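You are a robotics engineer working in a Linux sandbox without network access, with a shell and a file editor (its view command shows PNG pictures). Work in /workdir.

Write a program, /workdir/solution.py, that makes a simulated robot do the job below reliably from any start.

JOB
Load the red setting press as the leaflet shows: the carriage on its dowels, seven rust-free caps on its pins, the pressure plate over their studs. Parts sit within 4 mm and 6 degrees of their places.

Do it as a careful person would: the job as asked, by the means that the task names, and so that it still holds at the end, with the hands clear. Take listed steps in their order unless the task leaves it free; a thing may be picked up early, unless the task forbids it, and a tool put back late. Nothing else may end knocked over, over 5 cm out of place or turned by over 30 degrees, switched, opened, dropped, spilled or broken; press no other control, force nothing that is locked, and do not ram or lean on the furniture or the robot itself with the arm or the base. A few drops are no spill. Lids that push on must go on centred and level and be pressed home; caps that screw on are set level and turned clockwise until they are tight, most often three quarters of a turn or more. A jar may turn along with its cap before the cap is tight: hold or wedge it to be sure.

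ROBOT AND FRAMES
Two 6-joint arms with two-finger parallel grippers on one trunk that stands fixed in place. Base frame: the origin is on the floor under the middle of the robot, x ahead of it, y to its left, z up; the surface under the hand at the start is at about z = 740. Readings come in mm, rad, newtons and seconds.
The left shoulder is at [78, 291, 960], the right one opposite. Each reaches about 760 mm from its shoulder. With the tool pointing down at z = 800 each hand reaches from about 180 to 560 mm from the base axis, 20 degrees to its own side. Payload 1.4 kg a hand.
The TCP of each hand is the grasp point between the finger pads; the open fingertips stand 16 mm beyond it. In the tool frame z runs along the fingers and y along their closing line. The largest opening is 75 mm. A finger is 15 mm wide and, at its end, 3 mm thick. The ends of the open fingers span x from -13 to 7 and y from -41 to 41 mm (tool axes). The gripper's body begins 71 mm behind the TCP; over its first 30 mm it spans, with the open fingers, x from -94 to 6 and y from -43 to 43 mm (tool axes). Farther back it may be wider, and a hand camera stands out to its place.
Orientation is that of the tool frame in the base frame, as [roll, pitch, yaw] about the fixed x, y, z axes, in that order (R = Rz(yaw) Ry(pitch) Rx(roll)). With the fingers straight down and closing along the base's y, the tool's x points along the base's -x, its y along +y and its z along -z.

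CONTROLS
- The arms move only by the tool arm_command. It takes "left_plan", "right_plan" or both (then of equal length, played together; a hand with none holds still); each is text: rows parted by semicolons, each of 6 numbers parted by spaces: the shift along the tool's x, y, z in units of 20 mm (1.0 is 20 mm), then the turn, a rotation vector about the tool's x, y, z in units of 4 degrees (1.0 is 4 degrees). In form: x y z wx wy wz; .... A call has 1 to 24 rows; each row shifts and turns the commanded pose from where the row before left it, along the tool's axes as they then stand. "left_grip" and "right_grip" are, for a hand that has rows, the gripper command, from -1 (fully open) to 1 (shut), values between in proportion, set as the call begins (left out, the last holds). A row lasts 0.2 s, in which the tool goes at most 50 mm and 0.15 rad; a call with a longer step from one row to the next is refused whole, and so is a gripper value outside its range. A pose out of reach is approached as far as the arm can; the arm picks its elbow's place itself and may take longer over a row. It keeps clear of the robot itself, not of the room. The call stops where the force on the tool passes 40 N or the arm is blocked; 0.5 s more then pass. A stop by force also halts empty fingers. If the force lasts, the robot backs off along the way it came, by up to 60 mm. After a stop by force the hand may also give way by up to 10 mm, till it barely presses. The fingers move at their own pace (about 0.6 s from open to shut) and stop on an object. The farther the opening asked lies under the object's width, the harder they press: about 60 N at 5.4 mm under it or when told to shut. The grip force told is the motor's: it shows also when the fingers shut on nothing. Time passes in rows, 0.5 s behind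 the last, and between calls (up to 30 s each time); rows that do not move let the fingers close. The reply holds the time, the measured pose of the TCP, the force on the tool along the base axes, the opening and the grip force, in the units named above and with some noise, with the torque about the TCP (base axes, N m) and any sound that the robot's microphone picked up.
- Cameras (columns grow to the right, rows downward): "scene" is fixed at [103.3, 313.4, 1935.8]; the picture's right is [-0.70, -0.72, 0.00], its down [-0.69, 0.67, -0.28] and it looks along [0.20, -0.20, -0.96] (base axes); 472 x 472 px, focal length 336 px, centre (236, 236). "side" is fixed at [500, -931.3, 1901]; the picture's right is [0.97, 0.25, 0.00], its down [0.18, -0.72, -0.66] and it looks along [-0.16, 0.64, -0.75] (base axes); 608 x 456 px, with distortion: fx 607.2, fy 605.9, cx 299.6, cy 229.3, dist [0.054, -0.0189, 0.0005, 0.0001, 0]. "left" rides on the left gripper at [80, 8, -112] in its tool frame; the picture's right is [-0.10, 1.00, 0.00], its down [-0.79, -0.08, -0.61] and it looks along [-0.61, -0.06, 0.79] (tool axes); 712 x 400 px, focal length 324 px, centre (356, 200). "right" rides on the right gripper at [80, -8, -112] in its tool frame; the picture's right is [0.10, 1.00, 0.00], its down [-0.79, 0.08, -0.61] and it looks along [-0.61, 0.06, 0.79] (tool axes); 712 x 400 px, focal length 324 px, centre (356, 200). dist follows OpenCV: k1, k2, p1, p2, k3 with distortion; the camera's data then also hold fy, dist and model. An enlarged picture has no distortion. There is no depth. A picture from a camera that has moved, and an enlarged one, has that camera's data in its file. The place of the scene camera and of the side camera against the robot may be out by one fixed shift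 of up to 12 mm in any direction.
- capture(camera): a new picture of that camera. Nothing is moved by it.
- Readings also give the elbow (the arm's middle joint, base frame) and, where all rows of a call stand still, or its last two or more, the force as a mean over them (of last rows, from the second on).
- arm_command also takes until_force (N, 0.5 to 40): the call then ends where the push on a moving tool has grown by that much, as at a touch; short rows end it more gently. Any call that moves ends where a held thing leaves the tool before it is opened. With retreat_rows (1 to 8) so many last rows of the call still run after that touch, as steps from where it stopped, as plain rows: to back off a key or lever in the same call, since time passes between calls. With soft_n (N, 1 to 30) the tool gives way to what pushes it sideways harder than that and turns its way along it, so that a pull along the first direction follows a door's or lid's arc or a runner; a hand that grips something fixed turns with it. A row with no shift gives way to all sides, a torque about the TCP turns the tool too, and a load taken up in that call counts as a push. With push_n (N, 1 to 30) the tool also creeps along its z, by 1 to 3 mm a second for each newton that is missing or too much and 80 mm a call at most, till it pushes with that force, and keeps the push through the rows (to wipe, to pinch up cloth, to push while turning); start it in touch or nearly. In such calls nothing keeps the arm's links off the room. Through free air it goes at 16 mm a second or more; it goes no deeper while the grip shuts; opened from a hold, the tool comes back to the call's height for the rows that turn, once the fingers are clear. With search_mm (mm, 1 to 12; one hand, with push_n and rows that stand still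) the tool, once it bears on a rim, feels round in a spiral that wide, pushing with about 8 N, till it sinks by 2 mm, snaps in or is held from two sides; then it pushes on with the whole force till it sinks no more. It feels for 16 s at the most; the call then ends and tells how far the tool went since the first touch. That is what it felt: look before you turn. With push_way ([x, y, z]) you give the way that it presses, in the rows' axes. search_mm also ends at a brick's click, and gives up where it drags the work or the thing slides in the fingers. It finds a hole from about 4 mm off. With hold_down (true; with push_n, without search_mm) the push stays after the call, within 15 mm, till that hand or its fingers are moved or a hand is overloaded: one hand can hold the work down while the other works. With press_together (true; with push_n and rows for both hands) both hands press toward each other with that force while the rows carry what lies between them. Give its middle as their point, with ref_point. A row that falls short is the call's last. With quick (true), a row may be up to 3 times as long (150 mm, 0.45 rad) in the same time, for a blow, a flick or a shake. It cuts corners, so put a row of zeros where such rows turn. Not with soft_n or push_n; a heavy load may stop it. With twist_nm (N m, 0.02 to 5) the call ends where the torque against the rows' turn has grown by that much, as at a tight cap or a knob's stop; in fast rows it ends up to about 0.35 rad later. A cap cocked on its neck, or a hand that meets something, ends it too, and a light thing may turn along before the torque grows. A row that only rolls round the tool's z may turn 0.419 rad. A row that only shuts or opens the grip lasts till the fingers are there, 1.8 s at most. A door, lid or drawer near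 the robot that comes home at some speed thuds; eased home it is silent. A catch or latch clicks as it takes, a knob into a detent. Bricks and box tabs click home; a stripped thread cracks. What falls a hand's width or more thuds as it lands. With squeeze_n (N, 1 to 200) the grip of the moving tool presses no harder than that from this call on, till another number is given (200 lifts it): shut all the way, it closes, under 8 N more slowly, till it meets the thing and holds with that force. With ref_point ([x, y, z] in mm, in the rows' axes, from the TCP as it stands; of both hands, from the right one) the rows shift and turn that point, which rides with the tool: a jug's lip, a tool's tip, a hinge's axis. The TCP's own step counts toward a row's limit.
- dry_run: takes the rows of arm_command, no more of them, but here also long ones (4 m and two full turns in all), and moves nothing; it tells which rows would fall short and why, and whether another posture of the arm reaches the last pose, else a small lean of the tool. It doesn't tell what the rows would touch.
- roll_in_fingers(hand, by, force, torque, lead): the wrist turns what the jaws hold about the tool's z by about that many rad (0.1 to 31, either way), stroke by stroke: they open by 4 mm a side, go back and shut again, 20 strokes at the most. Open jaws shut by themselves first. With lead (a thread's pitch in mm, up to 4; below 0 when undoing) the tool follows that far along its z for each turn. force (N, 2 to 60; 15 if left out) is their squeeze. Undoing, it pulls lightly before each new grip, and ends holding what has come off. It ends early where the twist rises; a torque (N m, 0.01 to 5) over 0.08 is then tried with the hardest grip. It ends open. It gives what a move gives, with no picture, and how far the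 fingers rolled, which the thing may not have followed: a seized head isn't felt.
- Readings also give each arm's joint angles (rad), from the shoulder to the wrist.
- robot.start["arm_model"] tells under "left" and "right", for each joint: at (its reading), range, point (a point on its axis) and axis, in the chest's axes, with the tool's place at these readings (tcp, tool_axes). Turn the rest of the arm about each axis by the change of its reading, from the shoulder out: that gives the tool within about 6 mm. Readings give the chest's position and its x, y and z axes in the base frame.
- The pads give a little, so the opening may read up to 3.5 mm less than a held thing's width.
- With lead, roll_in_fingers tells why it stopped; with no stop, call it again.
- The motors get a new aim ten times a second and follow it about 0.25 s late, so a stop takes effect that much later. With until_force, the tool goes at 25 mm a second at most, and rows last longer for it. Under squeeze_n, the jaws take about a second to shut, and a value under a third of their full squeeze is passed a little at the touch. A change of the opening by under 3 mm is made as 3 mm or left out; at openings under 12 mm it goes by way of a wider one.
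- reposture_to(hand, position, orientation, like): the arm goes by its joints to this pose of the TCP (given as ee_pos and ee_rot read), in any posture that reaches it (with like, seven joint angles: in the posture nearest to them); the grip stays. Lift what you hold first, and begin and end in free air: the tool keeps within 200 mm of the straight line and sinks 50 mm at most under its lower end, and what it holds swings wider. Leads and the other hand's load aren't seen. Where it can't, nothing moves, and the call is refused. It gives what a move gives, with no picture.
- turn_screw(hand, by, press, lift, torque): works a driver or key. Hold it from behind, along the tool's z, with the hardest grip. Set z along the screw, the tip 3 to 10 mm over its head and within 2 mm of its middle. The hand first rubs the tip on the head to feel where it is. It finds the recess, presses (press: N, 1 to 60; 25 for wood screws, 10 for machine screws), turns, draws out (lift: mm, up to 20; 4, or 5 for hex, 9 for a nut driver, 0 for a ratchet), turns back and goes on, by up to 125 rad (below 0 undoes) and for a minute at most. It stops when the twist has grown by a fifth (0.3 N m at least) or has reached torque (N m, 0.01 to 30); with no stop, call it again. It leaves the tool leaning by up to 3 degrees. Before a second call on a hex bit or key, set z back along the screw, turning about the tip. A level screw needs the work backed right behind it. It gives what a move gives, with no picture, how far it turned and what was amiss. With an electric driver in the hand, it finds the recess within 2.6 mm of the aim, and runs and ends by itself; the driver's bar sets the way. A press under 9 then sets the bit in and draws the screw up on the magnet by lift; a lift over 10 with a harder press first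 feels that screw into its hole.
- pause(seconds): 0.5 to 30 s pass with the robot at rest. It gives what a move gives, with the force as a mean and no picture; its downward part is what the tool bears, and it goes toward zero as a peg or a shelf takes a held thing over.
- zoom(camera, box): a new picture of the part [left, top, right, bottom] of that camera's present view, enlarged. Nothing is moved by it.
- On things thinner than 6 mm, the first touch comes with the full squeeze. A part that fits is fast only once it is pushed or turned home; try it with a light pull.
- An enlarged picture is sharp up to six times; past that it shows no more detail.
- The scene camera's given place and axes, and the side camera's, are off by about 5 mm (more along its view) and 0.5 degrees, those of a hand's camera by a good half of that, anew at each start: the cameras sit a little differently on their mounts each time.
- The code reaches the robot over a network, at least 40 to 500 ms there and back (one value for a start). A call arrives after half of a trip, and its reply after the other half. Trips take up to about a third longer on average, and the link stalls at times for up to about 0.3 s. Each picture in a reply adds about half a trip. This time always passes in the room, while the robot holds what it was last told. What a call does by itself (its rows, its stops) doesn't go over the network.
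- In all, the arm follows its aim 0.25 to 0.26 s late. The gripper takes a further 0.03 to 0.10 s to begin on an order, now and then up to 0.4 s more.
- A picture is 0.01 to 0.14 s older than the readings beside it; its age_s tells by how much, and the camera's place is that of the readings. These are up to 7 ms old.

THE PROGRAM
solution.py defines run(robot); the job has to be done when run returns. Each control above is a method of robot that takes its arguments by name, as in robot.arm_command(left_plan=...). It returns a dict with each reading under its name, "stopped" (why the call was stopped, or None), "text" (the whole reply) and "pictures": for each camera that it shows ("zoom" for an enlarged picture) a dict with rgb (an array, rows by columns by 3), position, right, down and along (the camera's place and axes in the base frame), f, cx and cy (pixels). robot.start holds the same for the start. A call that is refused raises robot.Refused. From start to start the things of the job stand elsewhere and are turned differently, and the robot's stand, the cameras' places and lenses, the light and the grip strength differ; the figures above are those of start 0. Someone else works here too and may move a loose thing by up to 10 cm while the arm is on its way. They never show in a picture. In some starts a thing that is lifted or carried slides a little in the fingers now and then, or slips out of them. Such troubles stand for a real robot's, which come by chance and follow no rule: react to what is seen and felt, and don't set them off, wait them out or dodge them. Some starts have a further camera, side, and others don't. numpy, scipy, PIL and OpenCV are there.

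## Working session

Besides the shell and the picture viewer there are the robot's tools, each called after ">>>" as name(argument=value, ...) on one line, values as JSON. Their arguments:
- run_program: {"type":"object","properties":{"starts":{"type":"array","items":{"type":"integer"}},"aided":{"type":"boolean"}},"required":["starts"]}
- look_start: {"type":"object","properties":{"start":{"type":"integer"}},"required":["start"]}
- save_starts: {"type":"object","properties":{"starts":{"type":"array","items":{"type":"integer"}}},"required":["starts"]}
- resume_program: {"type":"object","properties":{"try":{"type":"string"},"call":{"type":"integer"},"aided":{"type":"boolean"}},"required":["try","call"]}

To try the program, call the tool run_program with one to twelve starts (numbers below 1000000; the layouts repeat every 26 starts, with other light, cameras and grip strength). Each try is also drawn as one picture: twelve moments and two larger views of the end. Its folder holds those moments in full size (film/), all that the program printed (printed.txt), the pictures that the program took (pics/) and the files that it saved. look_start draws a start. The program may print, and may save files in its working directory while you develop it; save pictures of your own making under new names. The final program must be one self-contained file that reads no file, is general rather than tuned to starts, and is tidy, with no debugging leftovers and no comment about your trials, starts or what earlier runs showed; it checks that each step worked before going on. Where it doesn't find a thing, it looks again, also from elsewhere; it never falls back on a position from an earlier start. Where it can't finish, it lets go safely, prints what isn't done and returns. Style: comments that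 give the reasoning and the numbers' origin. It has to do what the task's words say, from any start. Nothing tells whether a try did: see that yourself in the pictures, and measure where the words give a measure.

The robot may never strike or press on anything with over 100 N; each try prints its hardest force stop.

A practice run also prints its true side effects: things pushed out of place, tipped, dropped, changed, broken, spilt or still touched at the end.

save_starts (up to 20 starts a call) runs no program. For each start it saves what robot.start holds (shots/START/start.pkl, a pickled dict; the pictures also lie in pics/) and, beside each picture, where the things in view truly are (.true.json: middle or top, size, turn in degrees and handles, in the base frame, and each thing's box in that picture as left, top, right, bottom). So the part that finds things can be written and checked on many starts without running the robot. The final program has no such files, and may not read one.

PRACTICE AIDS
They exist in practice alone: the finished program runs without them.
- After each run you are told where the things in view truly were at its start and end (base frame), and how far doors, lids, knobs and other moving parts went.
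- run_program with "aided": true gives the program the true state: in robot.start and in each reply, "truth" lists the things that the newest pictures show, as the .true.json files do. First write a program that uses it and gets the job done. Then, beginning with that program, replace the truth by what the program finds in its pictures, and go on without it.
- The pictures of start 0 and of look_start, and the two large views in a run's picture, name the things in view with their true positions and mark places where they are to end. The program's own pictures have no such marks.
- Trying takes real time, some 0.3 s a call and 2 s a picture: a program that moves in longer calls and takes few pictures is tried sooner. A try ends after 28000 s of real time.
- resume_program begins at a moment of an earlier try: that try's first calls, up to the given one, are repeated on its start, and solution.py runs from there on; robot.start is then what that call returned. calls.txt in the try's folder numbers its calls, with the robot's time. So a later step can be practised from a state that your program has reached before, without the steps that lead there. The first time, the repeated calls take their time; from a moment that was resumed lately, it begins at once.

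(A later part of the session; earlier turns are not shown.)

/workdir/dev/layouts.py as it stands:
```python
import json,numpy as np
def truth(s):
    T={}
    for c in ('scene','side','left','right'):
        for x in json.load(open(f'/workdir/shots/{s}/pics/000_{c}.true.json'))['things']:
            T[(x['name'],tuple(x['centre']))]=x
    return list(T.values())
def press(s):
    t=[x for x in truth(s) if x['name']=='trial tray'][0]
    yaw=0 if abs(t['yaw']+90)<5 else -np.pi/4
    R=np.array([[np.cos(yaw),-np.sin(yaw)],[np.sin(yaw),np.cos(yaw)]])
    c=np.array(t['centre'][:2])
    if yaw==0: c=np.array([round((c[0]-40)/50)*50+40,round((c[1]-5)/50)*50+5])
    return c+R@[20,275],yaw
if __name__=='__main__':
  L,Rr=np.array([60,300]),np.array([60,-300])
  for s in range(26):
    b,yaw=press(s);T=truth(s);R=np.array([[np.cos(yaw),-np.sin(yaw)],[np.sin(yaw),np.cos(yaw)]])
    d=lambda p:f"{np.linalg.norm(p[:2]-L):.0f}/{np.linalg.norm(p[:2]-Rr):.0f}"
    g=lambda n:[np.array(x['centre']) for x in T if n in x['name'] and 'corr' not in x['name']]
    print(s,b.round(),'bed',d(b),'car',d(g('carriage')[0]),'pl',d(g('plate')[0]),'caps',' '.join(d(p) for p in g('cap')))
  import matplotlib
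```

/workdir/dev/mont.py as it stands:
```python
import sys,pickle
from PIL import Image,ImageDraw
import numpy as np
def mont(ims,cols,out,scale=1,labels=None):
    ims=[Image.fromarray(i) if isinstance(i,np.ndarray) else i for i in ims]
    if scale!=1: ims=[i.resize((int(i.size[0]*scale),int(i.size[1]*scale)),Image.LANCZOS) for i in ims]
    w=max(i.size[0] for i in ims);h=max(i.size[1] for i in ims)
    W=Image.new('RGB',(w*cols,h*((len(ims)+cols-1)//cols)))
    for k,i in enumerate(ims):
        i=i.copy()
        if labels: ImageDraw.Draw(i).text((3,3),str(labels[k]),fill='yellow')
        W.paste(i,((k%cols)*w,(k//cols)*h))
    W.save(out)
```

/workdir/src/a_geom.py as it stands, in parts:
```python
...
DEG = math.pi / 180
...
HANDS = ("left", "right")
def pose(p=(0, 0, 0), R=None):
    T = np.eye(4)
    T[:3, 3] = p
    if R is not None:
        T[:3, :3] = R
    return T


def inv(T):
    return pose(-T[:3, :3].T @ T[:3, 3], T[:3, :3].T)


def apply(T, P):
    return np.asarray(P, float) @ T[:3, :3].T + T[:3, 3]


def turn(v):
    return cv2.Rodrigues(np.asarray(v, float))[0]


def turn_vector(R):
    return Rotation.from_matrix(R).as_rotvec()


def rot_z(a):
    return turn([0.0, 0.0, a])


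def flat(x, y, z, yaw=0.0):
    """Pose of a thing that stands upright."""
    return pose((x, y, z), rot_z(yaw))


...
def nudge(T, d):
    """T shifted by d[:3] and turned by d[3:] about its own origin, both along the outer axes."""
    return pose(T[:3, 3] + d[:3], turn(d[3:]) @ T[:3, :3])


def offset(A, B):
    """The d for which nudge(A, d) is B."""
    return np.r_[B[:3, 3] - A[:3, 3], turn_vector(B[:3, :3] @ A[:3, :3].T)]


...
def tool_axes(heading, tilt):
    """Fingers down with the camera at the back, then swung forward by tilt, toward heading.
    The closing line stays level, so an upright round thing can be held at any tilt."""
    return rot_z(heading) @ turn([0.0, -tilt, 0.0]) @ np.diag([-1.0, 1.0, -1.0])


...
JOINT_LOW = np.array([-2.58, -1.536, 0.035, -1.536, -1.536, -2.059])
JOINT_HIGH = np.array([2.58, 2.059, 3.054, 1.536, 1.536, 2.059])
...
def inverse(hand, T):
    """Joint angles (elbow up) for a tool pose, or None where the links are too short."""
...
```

View /tmp/a.png

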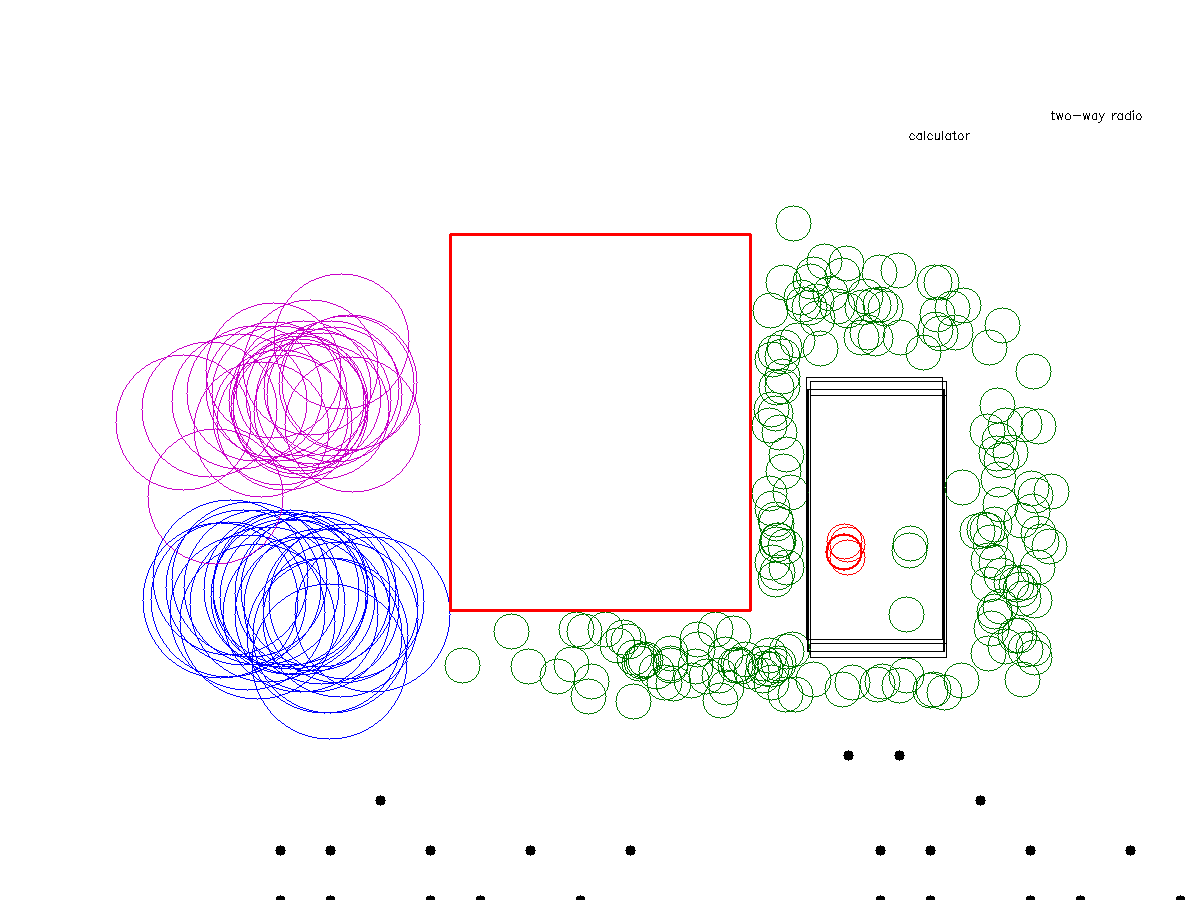

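```bash
cd /workdir; cat > dev/base2.py <<'E'
import pickle
def rpose(r,h): return pose(r[h+'_ee_pos'],Rotation.from_euler('xyz',r[h+'_ee_rot']).as_matrix())
class M:
    def __init__(s,robot): s.robot=robot; s.r=robot.start
    def line(s,h,T,step=30,**k):
        A=rpose(s.r,h);d=offset(A,T)
        n=max(1,int(np.ceil(max(np.linalg.norm(d[:3])/step,np.linalg.norm(d[3:])/0.13))))
        P=[nudge(A,d*i/n) for i in range(n+1)]
        rows=[np.r_[(X:=inv(a)@b)[:3,3]/20,turn_vector(X[:3,:3])/(4*DEG)] for a,b in zip(P,P[1:])]
        for i in range(0,n,24):
            s.r=s.robot.arm_command(**{h+'_plan':';'.join(' '.join('%.4f'%v for v in w) for w in rows[i:i+24])},**k)
            if s.r['stopped']: print('stopped',s.r['stopped']);break
    def go(s,h,p,hd,tl,**k): s.line(h,pose(p,tool_axes(hd*DEG,tl*DEG)),**k)
    def pic(s,h,box=None):
        s.r=s.robot.pause(seconds=0.5)
        c=s.robot.capture(camera=h)['pictures'][h] if box is None else s.robot.zoom(camera=h,box=box)['pictures']['zoom']
        c['T']=rpose(s.r,h);c['gap']=s.r[h+'_finger_gap'];c['force']=s.r[h+'_force'];c['hand']=h
        return c
def ok(h,T):
    q=inverse(h,T); return q is not None and (q>JOINT_LOW+.05).all() and (q<JOINT_HIGH-.05).all() and q[2]>.5
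def proj(c,P):
    d=np.asarray(P,float)-c['position']; z=d@c['along']
    return np.stack([c['cx']+c['f']*(d@c['right'])/z,c['cy']+c['f']*(d@c['down'])/z],-1)
def zoomat(robot,cam,c,P,size):
    u=proj(c,P); z=(np.asarray(P)-c['position'])@c['along']; h=size/2*c['f']/z
    H,W=c['rgb'].shape[:2]; w=h*W/H
    u[0]=np.clip(u[0],w,W-w);u[1]=np.clip(u[1],h,H-h)
    return robot.zoom(camera=cam,box=[int(u[0]-w),int(u[1]-h),int(u[0]+w),int(u[1]+h)])['pictures']['zoom']
E
cat src/a_geom.py dev/base2.py > solution.py; cat >> solution.py <<'E'
def run(robot):
    S=robot.start['pictures']; out={}; m=M(robot)
    tr={t['name']:np.array(t['centre']) for t in robot.start['truth']}
    bed=tr['trial tray']+[20,275,0]; bed[2]=0
    rng=np.random.default_rng(1)
    park={'left':([230,480,990],40,10),'right':([230,-480,990],-40,10)}
    for h in HANDS: m.go(h,*park[h])
    for n,P,s in [('bed',bed+[20,0,760],300),('car',tr['setting carriage'],240),('plate',tr['pressure plate'],240),('press',bed+[80,0,880],520)]:
        out['scene_'+n]=zoomat(robot,'scene',S['scene'],P,s)
        out['side_'+n]=zoomat(robot,'side',S['side'],P,s)
    c=tr['setting carriage']
    m.go('left',[c[0]-60,c[1],900],0,20); out['carA']=m.pic('left')
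    if c[0]>400:
        m.go('left',[c[0]-70,c[1],845],0,50); out['carB']=m.pic('left'); out['carBz']=m.pic('left',[206,0,506,168])
        m.go('left',[c[0]-60,c[1],950],0,20)
        b=tr['blue datum cap']
        m.go('right',[b[0]-20,b[1],930],10,20); m.go('right',[b[0]-10,b[1],845],10,42)
        out['capB']=m.pic('right'); out['capBz']=m.pic('right',[176,0,536,202])
        m.go('right',[b[0]-20,b[1],990],10,20);m.go('right',*park['right'])
    for h in HANDS:
        m.go(h,[300,bed[1]+(100 if h=='left' else -100),990],0,15)
        k=0
        while k<14:
            p=bed+rng.uniform([-130,-50,900],[30,50,970]);hd=rng.uniform(-45,45);tl=rng.uniform(-5,35)
            if not ok(h,pose(p,tool_axes(hd*DEG,tl*DEG))): continue
            m.go(h,p,hd,tl); out[f'{h}{k}']=m.pic(h); k+=1
        m.go(h,[300,bed[1]+(100 if h=='left' else -100),990],0,15)
        m.go(h,*park[h])
    out['truth']=robot.start['truth']
    pickle.dump(out,open('geo.pkl','wb'))
E
```

```text
(no output)
```

>>> run_program(starts=[6,3,13], aided=true)

```text
start 6: the program ran to its end; ended at 127 s after 117 calls; force stops 0; side effects: none; picture: runs/008_start6/film.png
truly, at the start (base frame, mm): setting carriage middle [473.0, 319.0, 769.0], turned 105.0 degrees; blue datum cap middle [397.0, -90.0, 779.0], turned 19.0 degrees; olive trial cap middle [381.0, -442.0, 779.0], turned -172.0 degrees; bright trial cap middle [778.0, -354.0, 779.0], turned -46.0 degrees; olive trial cap middle [462.0, -443.0, 779.0], turned 159.0 degrees; bright trial cap middle [384.0, 23.0, 779.0], turned 92.0 degrees; olive trial cap middle [536.0, -414.0, 779.0], turned 97.0 degrees; bright trial cap middle [753.0, -229.0, 779.0], turned -31.0 degrees; pressure plate middle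 [719.0, 239.0, 758.0], turned -99.0 degrees; corroded trial cap middle [508.0, -263.0, 785.0], turned -90.0 degrees; trial tray middle [540.0, -295.0, 755.0], turned -90.0 degrees
truly, at the end (base frame, mm): setting carriage middle [473.0, 319.0, 769.0], turned 105.0 degrees; blue datum cap middle [397.0, -90.0, 779.0], turned 19.0 degrees; olive trial cap middle [381.0, -442.0, 779.0], turned -172.0 degrees; bright trial cap middle [778.0, -354.0, 779.0], turned -46.0 degrees; olive trial cap middle [462.0, -443.0, 779.0], turned 159.0 degrees; bright trial cap middle [384.0, 23.0, 779.0], turned 92.0 degrees; olive trial cap middle [536.0, -414.0, 779.0], turned 97.0 degrees; bright trial cap middle [753.0, -229.0, 779.0], turned -31.0 degrees; pressure plate middle [719.0, 239.0, 758.0], turned -99.0 degrees; corroded trial cap middle [508.0, -263.0, 785.0], turned -90.0 degrees; trial tray middle [540.0, -295.0, 755.0], turned -90.0 degrees

start 3: the program ran to its end; ended at 153 s after 103 calls; force stops 0; side effects: none; picture: runs/008_start3/film.png
truly, at the start (base frame, mm): setting carriage middle [360.0, 410.0, 769.0], turned 74.0 degrees; blue datum cap middle [650.0, -140.0, 779.0], turned -9.0 degrees; olive trial cap middle [309.0, -156.0, 779.0], turned -113.0 degrees; bright trial cap middle [441.0, -145.0, 779.0], turned 172.0 degrees; olive trial cap middle [608.0, -293.0, 779.0], turned -47.0 degrees; bright trial cap middle [278.0, -222.0, 779.0], turned 97.0 degrees; olive trial cap middle [430.0, -357.0, 779.0], turned -170.0 degrees; bright trial cap middle [654.0, -207.0, 779.0], turned 60.0 degrees; pressure plate middle [557.0, 330.0, 758.0], turned -62.0 degrees; corroded trial cap middle [408.0, -213.0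, 785.0], turned -90.0 degrees; trial tray middle [440.0, -245.0, 755.0], turned -90.0 degrees
truly, at the end (base frame, mm): setting carriage middle [360.0, 410.0, 769.0], turned 74.0 degrees; blue datum cap middle [650.0, -140.0, 779.0], turned -9.0 degrees; olive trial cap middle [309.0, -156.0, 779.0], turned -113.0 degrees; bright trial cap middle [441.0, -145.0, 779.0], turned 172.0 degrees; olive trial cap middle [608.0, -293.0, 779.0], turned -47.0 degrees; bright trial cap middle [278.0, -222.0, 779.0], turned 97.0 degrees; olive trial cap middle [430.0, -357.0, 779.0], turned -170.0 degrees; bright trial cap middle [654.0, -207.0, 779.0], turned 60.0 degrees; pressure plate middle [557.0, 330.0, 758.0], turned -62.0 degrees; corroded trial cap middle [408.0, -213.0, 785.0], turned -90.0 degrees; laundry crate middle [450.0, -695.0, 775.0], turned -90.0 degrees; trial tray middle [440.0, -245.0, 755.0], turned -90.0 degrees

start 13: the program ran to its end; ended at 116 s after 103 calls; force stops 0; side effects: none; picture: runs/008_start13/film.png
truly, at the start (base frame, mm): setting carriage middle [373.0, 337.0, 769.0], turned -93.0 degrees; blue datum cap middle [679.0, -230.0, 779.0], turned -2.0 degrees; olive trial cap middle [271.0, -262.0, 779.0], turned -114.0 degrees; bright trial cap middle [481.0, -418.0, 779.0], turned -89.0 degrees; olive trial cap middle [635.0, -422.0, 779.0], turned 130.0 degrees; bright trial cap middle [452.0, -192.0, 779.0], turned -84.0 degrees; olive trial cap middle [292.0, -185.0, 779.0], turned -5.0 degrees; bright trial cap middle [331.0, -25.0, 779.0], turned 134.0 degrees; pressure plate middle [560.0, 284.0, 758.0], turned 123.0 degrees; corroded trial cap middle [409.0, -263.0, 785.0], turned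 -90.0 degrees; trial tray middle [440.0, -295.0, 755.0], turned -90.0 degrees; laundry crate middle [450.0, -745.0, 775.0], turned -90.0 degrees
truly, at the end (base frame, mm): setting carriage middle [373.0, 337.0, 769.0], turned -93.0 degrees; blue datum cap middle [679.0, -230.0, 779.0], turned -2.0 degrees; olive trial cap middle [271.0, -262.0, 779.0], turned -114.0 degrees; bright trial cap middle [481.0, -418.0, 779.0], turned -89.0 degrees; olive trial cap middle [635.0, -422.0, 779.0], turned 130.0 degrees; bright trial cap middle [452.0, -192.0, 779.0], turned -84.0 degrees; olive trial cap middle [292.0, -185.0, 779.0], turned -5.0 degrees; bright trial cap middle [331.0, -25.0, 779.0], turned 134.0 degrees; pressure plate middle [560.0, 284.0, 758.0], turned 123.0 degrees; corroded trial cap middle [409.0, -263.0, 785.0], turned -90.0 degrees; trial tray middle [440.0, -295.0, 755.0], turned -90.0 degrees; laundry crate middle [450.0, -745.0, 775.0], turned -90.0 degrees
```

```bash
cd /workdir; ls runs; python3 -c "
import sys;sys.path.insert(0,'dev')
from rect import *
g=pickle.load(open('runs/008_start6/geo.pkl','rb'))
n=['carBz','capBz','left0','left3','right2','right5']
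mont([g[k]['rgb'] for k in n],2,'/tmp/a.png',labels=n)
"
```

```text
003_start0
004_start0
005_start0
006_start6
007_start23
008_start13
008_start3
008_start6
```

View /tmp/a.png

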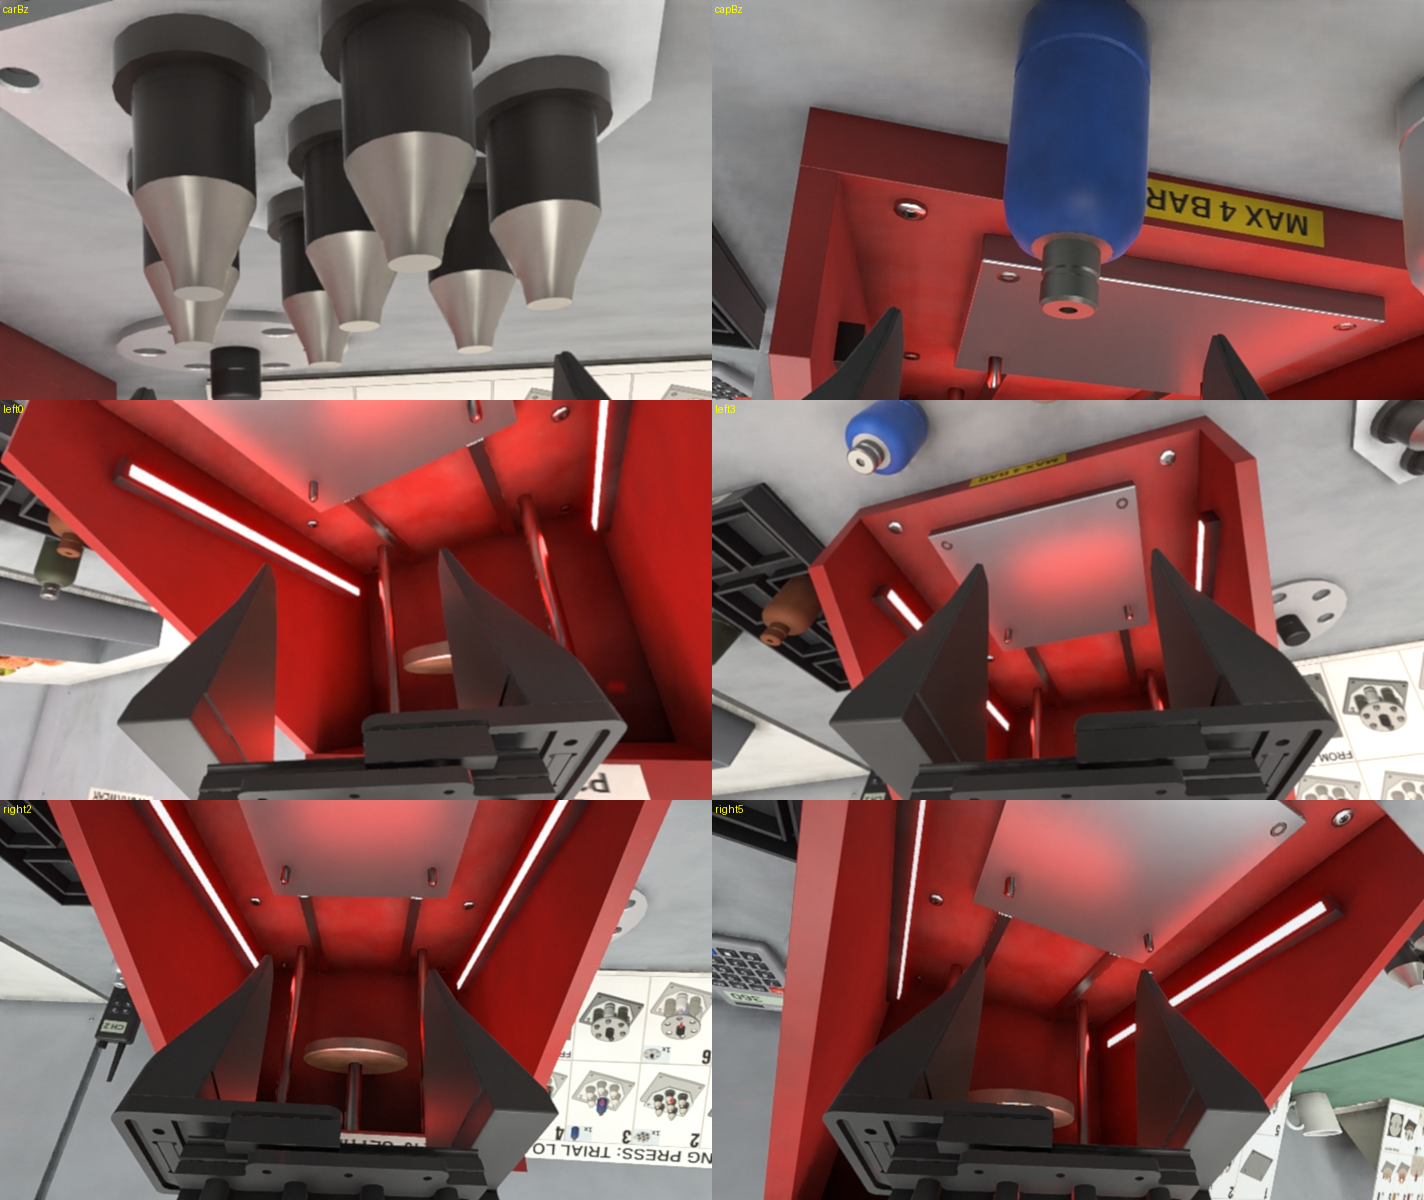

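```bash
cd /workdir; cat > src/b_shapes.py <<'E'


# ======================================================================================
# Shapes.  A shape has edges (to be matched with pictures) and convex solids (which hide
# edges and which the arm must keep clear of), all in its own frame.
# ======================================================================================
class Solid:
    """The convex hull of some points, kept as half spaces."""

    def __init__(self, points):
        points = np.asarray(points, float)
        planes = ConvexHull(points).equations
        planes = planes[np.unique(np.round(planes, 3) + 0.0, axis=0, return_index=True)[1]]
        self.n, self.d = planes[:, :3], planes[:, 3]
        self.low, self.high = points.min(0), points.max(0)
        self.middle = (self.low + self.high) / 2
        self.radius = np.linalg.norm(points - self.middle, axis=1).max()

    def distance(self, P):
        """Signed distance; round corners it comes out a little short, which is the safe side."""
        return (P @ self.n.T + self.d).max(-1)

    def hides(self, eye, P, grow):
        """Which points P lie behind the solid (made larger by grow) as seen from eye."""
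        ray = P - eye
        t = np.clip(ray @ (self.middle - eye) / (ray * ray).sum(1), 0, 1)
        near = np.linalg.norm(eye + t[:, None] * ray - self.middle, axis=1) < self.radius + 2 * abs(grow)
        hidden = np.zeros(len(P), bool)
        if near.any():
            rate = ray[near] @ self.n.T
            rate[np.abs(rate) < 1e-9] = 1e-9
            cut = -(self.n @ eye + self.d - grow) / rate
            enter = np.where(rate < 0, cut, 0.0).max(1)
            leave = np.where(rate > 0, cut, 1.0).min(1)
            hidden[near] = enter < leave
        return hidden


def box_points(x, y, z):
    return [(a, b, c) for a in x for b in y for c in z]


def ring_points(centre, profile, n=12):
    a = np.arange(n) * 2 * math.pi / n
    return np.vstack([np.c_[centre[0] + r * np.cos(a), centre[1] + r * np.sin(a), np.full(n, z)] for r, z in profile])


def hexagon(radius):
    return [(radius * math.cos(a), radius * math.sin(a)) for a in (30 + 60 * np.arange(6)) * DEG]


class Shape:
    def __init__(self, spacing):
        self.spacing = spacing
        self.points, self.steps = np.zeros((0, 3)), np.zeros((0, 3))
        self.cones, self.solids = [], []

    def line(self, *corners):
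        for a, b in zip(np.array(corners, float), np.array(corners[1:], float)):
            n = max(1, round(np.linalg.norm(b - a) / self.spacing))
            self._add(a + np.outer(np.arange(n) + 0.5, b - a) / n, np.tile((b - a) / n, (n, 1)))

    def circle(self, centre, r, z):
        n = max(12, round(2 * math.pi * r / self.spacing))
        a = np.arange(n) * 2 * math.pi / n
        self._add(ring_points(centre, [(r, z)], n), np.c_[-np.sin(a), np.cos(a), 0 * a] * 2 * math.pi * r / n)

    def lathe(self, centre, profile, rims=()):
        """A convex turned body; profile is (radius, height) from below, rims are its sharp rings."""
        self.cones += [(*centre, *a, *b) for a, b in zip(profile, profile[1:])]
        self.solids.append(Solid(ring_points(centre, profile)))
        for i in rims:
            self.circle(centre, *profile[i])

    def block(self, points):
        self.solids.append(Solid(points))

    def _add(self, points, steps):
        self.points, self.steps = np.vstack([self.points, points]), np.vstack([self.steps, steps])

    def edges(self, eye):
        """Edge samples and their steps: the sharp edges, and the turned bodies' outlines seen from eye."""
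        points, steps = [self.points], [self.steps]
        for x, y, r0, z0, r1, z1 in self.cones:
            graze = (r0 + (r1 - r0) / (z1 - z0) * (eye[2] - z0)) / max(math.hypot(eye[0] - x, eye[1] - y), 1e-6)
            if abs(graze) >= 1:
                continue
            n = max(1, round(math.hypot(r1 - r0, z1 - z0) / self.spacing))
            for sign in (-1, 1):
                a = math.atan2(eye[1] - y, eye[0] - x) + sign * math.acos(graze)
                start = np.array([x + r0 * math.cos(a), y + r0 * math.sin(a), z0])
                step = np.array([(r1 - r0) * math.cos(a), (r1 - r0) * math.sin(a), z1 - z0]) / n
                points.append(start + np.outer(np.arange(n) + 0.5, step))
                steps.append(np.tile(step, (n, 1)))
        return np.vstack(points), np.vstack(steps)
E
cat > dev/pmodel.py <<'E'
# parametric models for measuring
PP=dict(bx0=-79,bx1=86.5,by=87,bz=30,base=20,fx=-110,wo=150,wi=138,wz0=68,hx=137,hz=232,ht=252,rx=268,
        dr=3.2,dh=15,sx=-67,sy=75.5,sr=4,bolx0=-92,bolx1=118,boly=108,bolr=5,
        lx0=-45,lx1=215,ly=128,lz0=52,lz1=58,raily=52,railw=6,railx0=90,railz=3,
        cx0=172,cx1=222,cy=25,cz=365)
def press_shape(p):
    g=type('G',(),p); s=Shape(4)
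    s.line((g.bx0,-g.by,g.bz),(g.bx1,-g.by,g.bz),(g.bx1,g.by,g.bz),(g.bx0,g.by,g.bz),(g.bx0,-g.by,g.bz))
    s.block(box_points((g.bx0,g.bx1),(-g.by,g.by),(g.base,g.bz)))
    s.block(box_points((g.fx,g.rx),(-g.wo,g.wo),(0,g.base)))
    s.block(box_points((g.hx,g.rx),(-g.wo,g.wo),(g.hz,g.ht)))
    s.block(box_points((g.cx0,g.cx1),(-g.cy,g.cy),(g.ht,g.cz)))
    s.line((g.fx,-g.wo,0),(g.fx,g.wo,0)); s.line((g.fx,-g.wi,g.base),(g.fx,g.wi,g.base))
    s.line((g.hx,-g.wo,g.ht),(g.rx,-g.wo,g.ht),(g.rx,g.wo,g.ht),(g.hx,g.wo,g.ht),(g.hx,-g.wo,g.ht))
    s.line((g.cx0,-g.cy,g.cz),(g.cx1,-g.cy,g.cz),(g.cx1,g.cy,g.cz),(g.cx0,g.cy,g.cz),(g.cx0,-g.cy,g.cz))
    for k in(-1,1):
        s.lathe((52,66*k),[(g.dr,g.bz),(g.dr,g.bz+g.dh)],[1])
        s.circle((g.sx,g.sy*k),g.sr,g.bz)
        for x in (g.bolx0,g.bolx1): s.circle((x,g.boly*k),g.bolr,g.base+.5)
        for y in(g.wi,g.wo): s.line((g.fx,y*k,g.base),(g.fx,y*k,g.wz0),(g.hx,y*k,g.hz))
        s.line((g.fx,g.wi*k,g.wz0),(g.fx,g.wo*k,g.wz0))
        s.line((g.fx,g.wo*k,0),(g.rx,g.wo*k,0),(g.rx,g.wo*k,g.ht))
        s.line((g.fx,g.wi*k,g.base),(g.rx-12,g.wi*k,g.base))
        s.block([(x,y*k,z) for y in(g.wi,g.wo) for x,z in[(g.fx,0),(g.fx,g.wz0),(g.hx,g.hz),(g.rx,g.hz),(g.rx,0)]])
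        s.line((g.lx1,g.ly*k,g.lz0),(g.lx0,g.ly*k,g.lz0),(g.lx0,g.ly*k,g.lz1),(g.lx1,g.ly*k,g.lz1),(g.lx1,g.ly*k,g.lz0))
        z=g.base+g.railz
        s.line((240,(g.raily-g.railw)*k,z),(g.railx0,(g.raily-g.railw)*k,z),(g.railx0,(g.raily+g.railw)*k,z),(240,(g.raily+g.railw)*k,z))
    return s
CP=dict(t=5,x1=67.5,x0=-68,y=78,xm=-12,ym=40,hr=5,hx=52,hy=66,R=50,cr=18,cz=12,pr=14.5,pz=37,tr=6,tz=59)
def carriage_shape(p):
    g=type('G',(),p); s=Shape(2.5)
    o=[(g.x1,-g.y),(g.x1,g.y),(g.xm,g.y),(g.x0,g.ym),(g.x0,-g.ym),(g.xm,-g.y)]
    s.line(*[(*c,g.t) for c in o+o[:1]]); s.block([(*c,z) for c in o for z in(0,g.t)])
    for k in(-1,1): s.circle((g.hx,g.hy*k),g.hr,g.t)
    for c in [(0,0)]+hexagon(g.R):
        s.lathe(c,[(g.cr,g.t),(g.cr,g.cz)],[0,1]); s.lathe(c,[(g.pr,g.cz),(g.pr,g.pz),(g.tr,g.tz)],[1,2])
    return s
LP=dict(t=4,R=68,hR=50,hr=10,kr=15,kz=36,kc=1.5)
def plate_shape(p):
    g=type('G',(),p); s=Shape(2.5)
    s.lathe((0,0),[(g.R,0),(g.R,g.t)],[1])
    for c in hexagon(g.hR): s.circle(c,g.hr,g.t)
    s.lathe((0,0),[(g.kr,g.t),(g.kr,g.kz-g.kc),(g.kr-g.kc,g.kz)],[0,1])
    return s
KP=dict(r=18,z1=52,r2=16.5,z2=58,r3=11,z3=64,sr=7,sz=78,hr=2.2)
def cap_shape(p):
    g=type('G',(),p); s=Shape(2)
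    s.lathe((0,0),[(g.r,0),(g.r,g.z1),(g.r2,g.z2),(g.r3,g.z3)],[0,3])
    s.lathe((0,0),[(g.sr,g.z3),(g.sr,g.sz)],[0,1]); s.circle((0,0),g.hr,g.sz)
    return s
def hand_shape(gap):
    s=Shape(5)
    for k in(-1,1):
        h=gap/2
        s.block([(x,k*(h+t),z) for z,xs,ts in[(16,(-7,6),(0,3)),(-9,(-32,6),(0,9)),(-64,(-94,6),(0,28)),(-71,(-94,6),(0,28))] for x in xs for t in ts])
    s.block(box_points((-94,6),(-43,43),(-100,-64)))
    return s
E
cat > dev/fit0.py <<'E'
import sys,pickle
for f in ('src/a_geom.py','src/b_shapes.py','dev/pmodel.py','dev/mont.py','dev/layouts.py'):
    exec(compile(open('/workdir/'+f).read().split("if __name__")[0],f,'exec'))
np.set_printoptions(precision=2,suppress=True,linewidth=170)
class Pic:
    def __init__(s,c):
        s.C=pose(c['position'],Rotation.from_matrix(np.array([c['right'],c['down'],c['along']]).T).as_matrix())
        s.f=c['f'];s.c=np.array([c['cx'],c['cy']]);s.rgb=c['rgb'];s.im=cv2.GaussianBlur(c['rgb'].astype(np.float32),(0,0),.7)
        s.hand=[(hand_shape(c['gap']),inv(s.C)@c['T'],2.5)] if 'gap' in c else []
    def proj(s,X): return s.c+s.f*X[...,:2]/np.maximum(X[...,2:],1)
def visible(pic,shape,X,others=()):
    eye=inv(X)[:3,3];P,S=shape.edges(eye);Q=apply(X,P);u=pic.proj(Q);H,W=pic.im.shape[:2]
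    ok=(Q[:,2]>20)&(u>3).all(1)&(u<[W-3,H-3]).all(1)
    for sh,Y,grow in [(shape,X,-.5)]+list(others)+pic.hand:
        Z=inv(Y);L=apply(Z,Q)
        for so in sh.solids:
            i=np.flatnonzero(ok); ok[i[so.hides(Z[:3,3],L[i],grow)]]=False
    t=pic.proj(apply(X,P+S/2))-pic.proj(apply(X,P-S/2));l=np.linalg.norm(t,axis=1)
    t=t/np.maximum(l,1e-6)[:,None]
    return P,ok,u,np.c_[-t[:,1],t[:,0]],np.minimum(1,l/4)
def peaks(pic,u,n,R):
    o=np.arange(-R-1,R+1.01,.5);t=np.c_[n[:,1],-n[:,0]]
    pr=0
    for a in(-1,0,1):
        m=(u[:,None]+o[None,:,None]*n[:,None]+a*t[:,None]-.5).astype(np.float32)
        pr=pr+cv2.remap(pic.im,m[...,0],m[...,1],cv2.INTER_LINEAR,borderMode=cv2.BORDER_REPLICATE)/3
    g=np.linalg.norm(pr[:,2:]-pr[:,:-2],axis=2)/1.73;o=o[1:-1]
    a,b,c=g[:,:-2],g[:,1:-1],g[:,2:]
    pk=(b>a)&(b>=c);pos=o[1:-1]+.5*.5*(a-c)/np.minimum(a-2*b+c,-1e-6)*pk
    return pos,np.where(pk,b**2/(b**2+5**2),0)
def match(pos,st,cur,sig):
    w=st*np.exp(-.5*((pos-cur[:,None])/sig)**2);W=w.sum(1)
    return (w*pos).sum(1)/np.maximum(W,1e-9),W/(W+.15)
def jac(pic,Q,n,piv):
    d=np.c_[n*pic.f/Q[:,2:],-(n*Q[:,:2]).sum(1)*pic.f/Q[:,2]**2]
    return np.c_[d,np.cross(Q-piv,d)]
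def score(pic,shape,X):
    P,ok,u,n,w=visible(pic,shape,X)
    if ok.sum()<5: return 0
    pos,st=peaks(pic,u[ok],n[ok],3); return ((st*np.exp(-.5*pos**2)).max(1)*w[ok]).sum()/w[ok].sum()
def refine(pic,shape,X,sigs=(5,3.5,2.5,1.7,1.2,1,1),prior=(20,20,20,.1,.1,.1)):
    X0=X
    for sig in sigs:
        P,ok,u,n,w=visible(pic,shape,X);P,u,n,w=P[ok],u[ok],n[ok],w[ok]
        if len(P)<5: return X
        pos,st=peaks(pic,u,n,int(3*sig)+1);J=jac(pic,apply(X,P),n,X[:3,3]);d=np.zeros(6);L=np.diag(1/np.array(prior)**2.)
        for _ in range(5):
            r,m=match(pos,st,J@d,sig);ww=m*w/sig**2
            d=np.linalg.solve(J.T@(J*ww[:,None])+L,J.T@(ww*r)-L@offset(X0,X))
        X=nudge(X,d)
    return X
def coarse(pic,shape,X,R=40,rots=(-.06,-.03,0,.03,.06),K=3):
    gx=cv2.Sobel(pic.im,-1,1,0)/8;gy=cv2.Sobel(pic.im,-1,0,1)/8
    maps=[]
    for k in range(8):
        g=np.linalg.norm(gx*math.cos(k*math.pi/8)+gy*math.sin(k*math.pi/8),axis=2);g=g**2/(g**2+64);maps.append(g)
    maps=np.array(maps);maps=np.maximum(maps-np.roll(maps,4,0),0);maps=np.array([cv2.GaussianBlur(m,(0,0),2) for m in maps])
    H,W=maps.shape[1:];res=[]
    D=np.array([(a,b) for a in range(-R,R+1,3) for b in range(-R,R+1,3)])
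    for a in rots:
        Y=pose(R=rot_z(a))@X
        P,ok,u,n,w=visible(pic,shape,Y);u,n,w=u[ok],n[ok],w[ok]
        k=np.round(np.arctan2(n[:,1],n[:,0])/(math.pi/8)).astype(int)%8;v=(u[None]+D[:,None]).astype(int)
        sc=maps[k[None],np.clip(v[...,1],0,H-1),np.clip(v[...,0],0,W-1)]@w
        i=sc.argmax();res.append((sc[i],pose(R=turn([-D[i,1]/pic.f,D[i,0]/pic.f,0]))@Y))
    res.sort(key=lambda r:-r[0])
    c=[refine(pic,shape,Y) for _,Y in res[:K]]
    return max(c,key=lambda Y:score(pic,shape,Y))
def draw(pic,items,scale=1):
    im=cv2.resize(pic.rgb,None,fx=scale,fy=scale,interpolation=cv2.INTER_CUBIC)
    for sh,X in items:
        P,ok,u,n,w=visible(pic,sh,X)
        for p in u[ok]: cv2.circle(im,(int((p[0]*scale-.5)*16),int((p[1]*scale-.5)*16)),12,(0,255,0),-1,cv2.LINE_AA,4)
    return im
E
cat > /tmp/t.py <<'E'
exec(open('dev/fit0.py').read())
g=pickle.load(open('runs/008_start6/geo.pkl','rb'));b,yaw=press(6);T=flat(*b,740,yaw)
sh=press_shape(PP);ims=[];n=['scene_press','side_press','left3','right2']
for k in n:
    p=Pic(g[k]);X=inv(p.C)@T
    if 'gap' in g[k]: X=coarse(p,sh,X)
    ims.append(draw(p,[(sh,X)],1.4 if k[0]=='s' else 1.1))
mont(ims,2,'/tmp/a.png',labels=n)
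E
python3 /tmp/t.py
```

```text
(no output)
```

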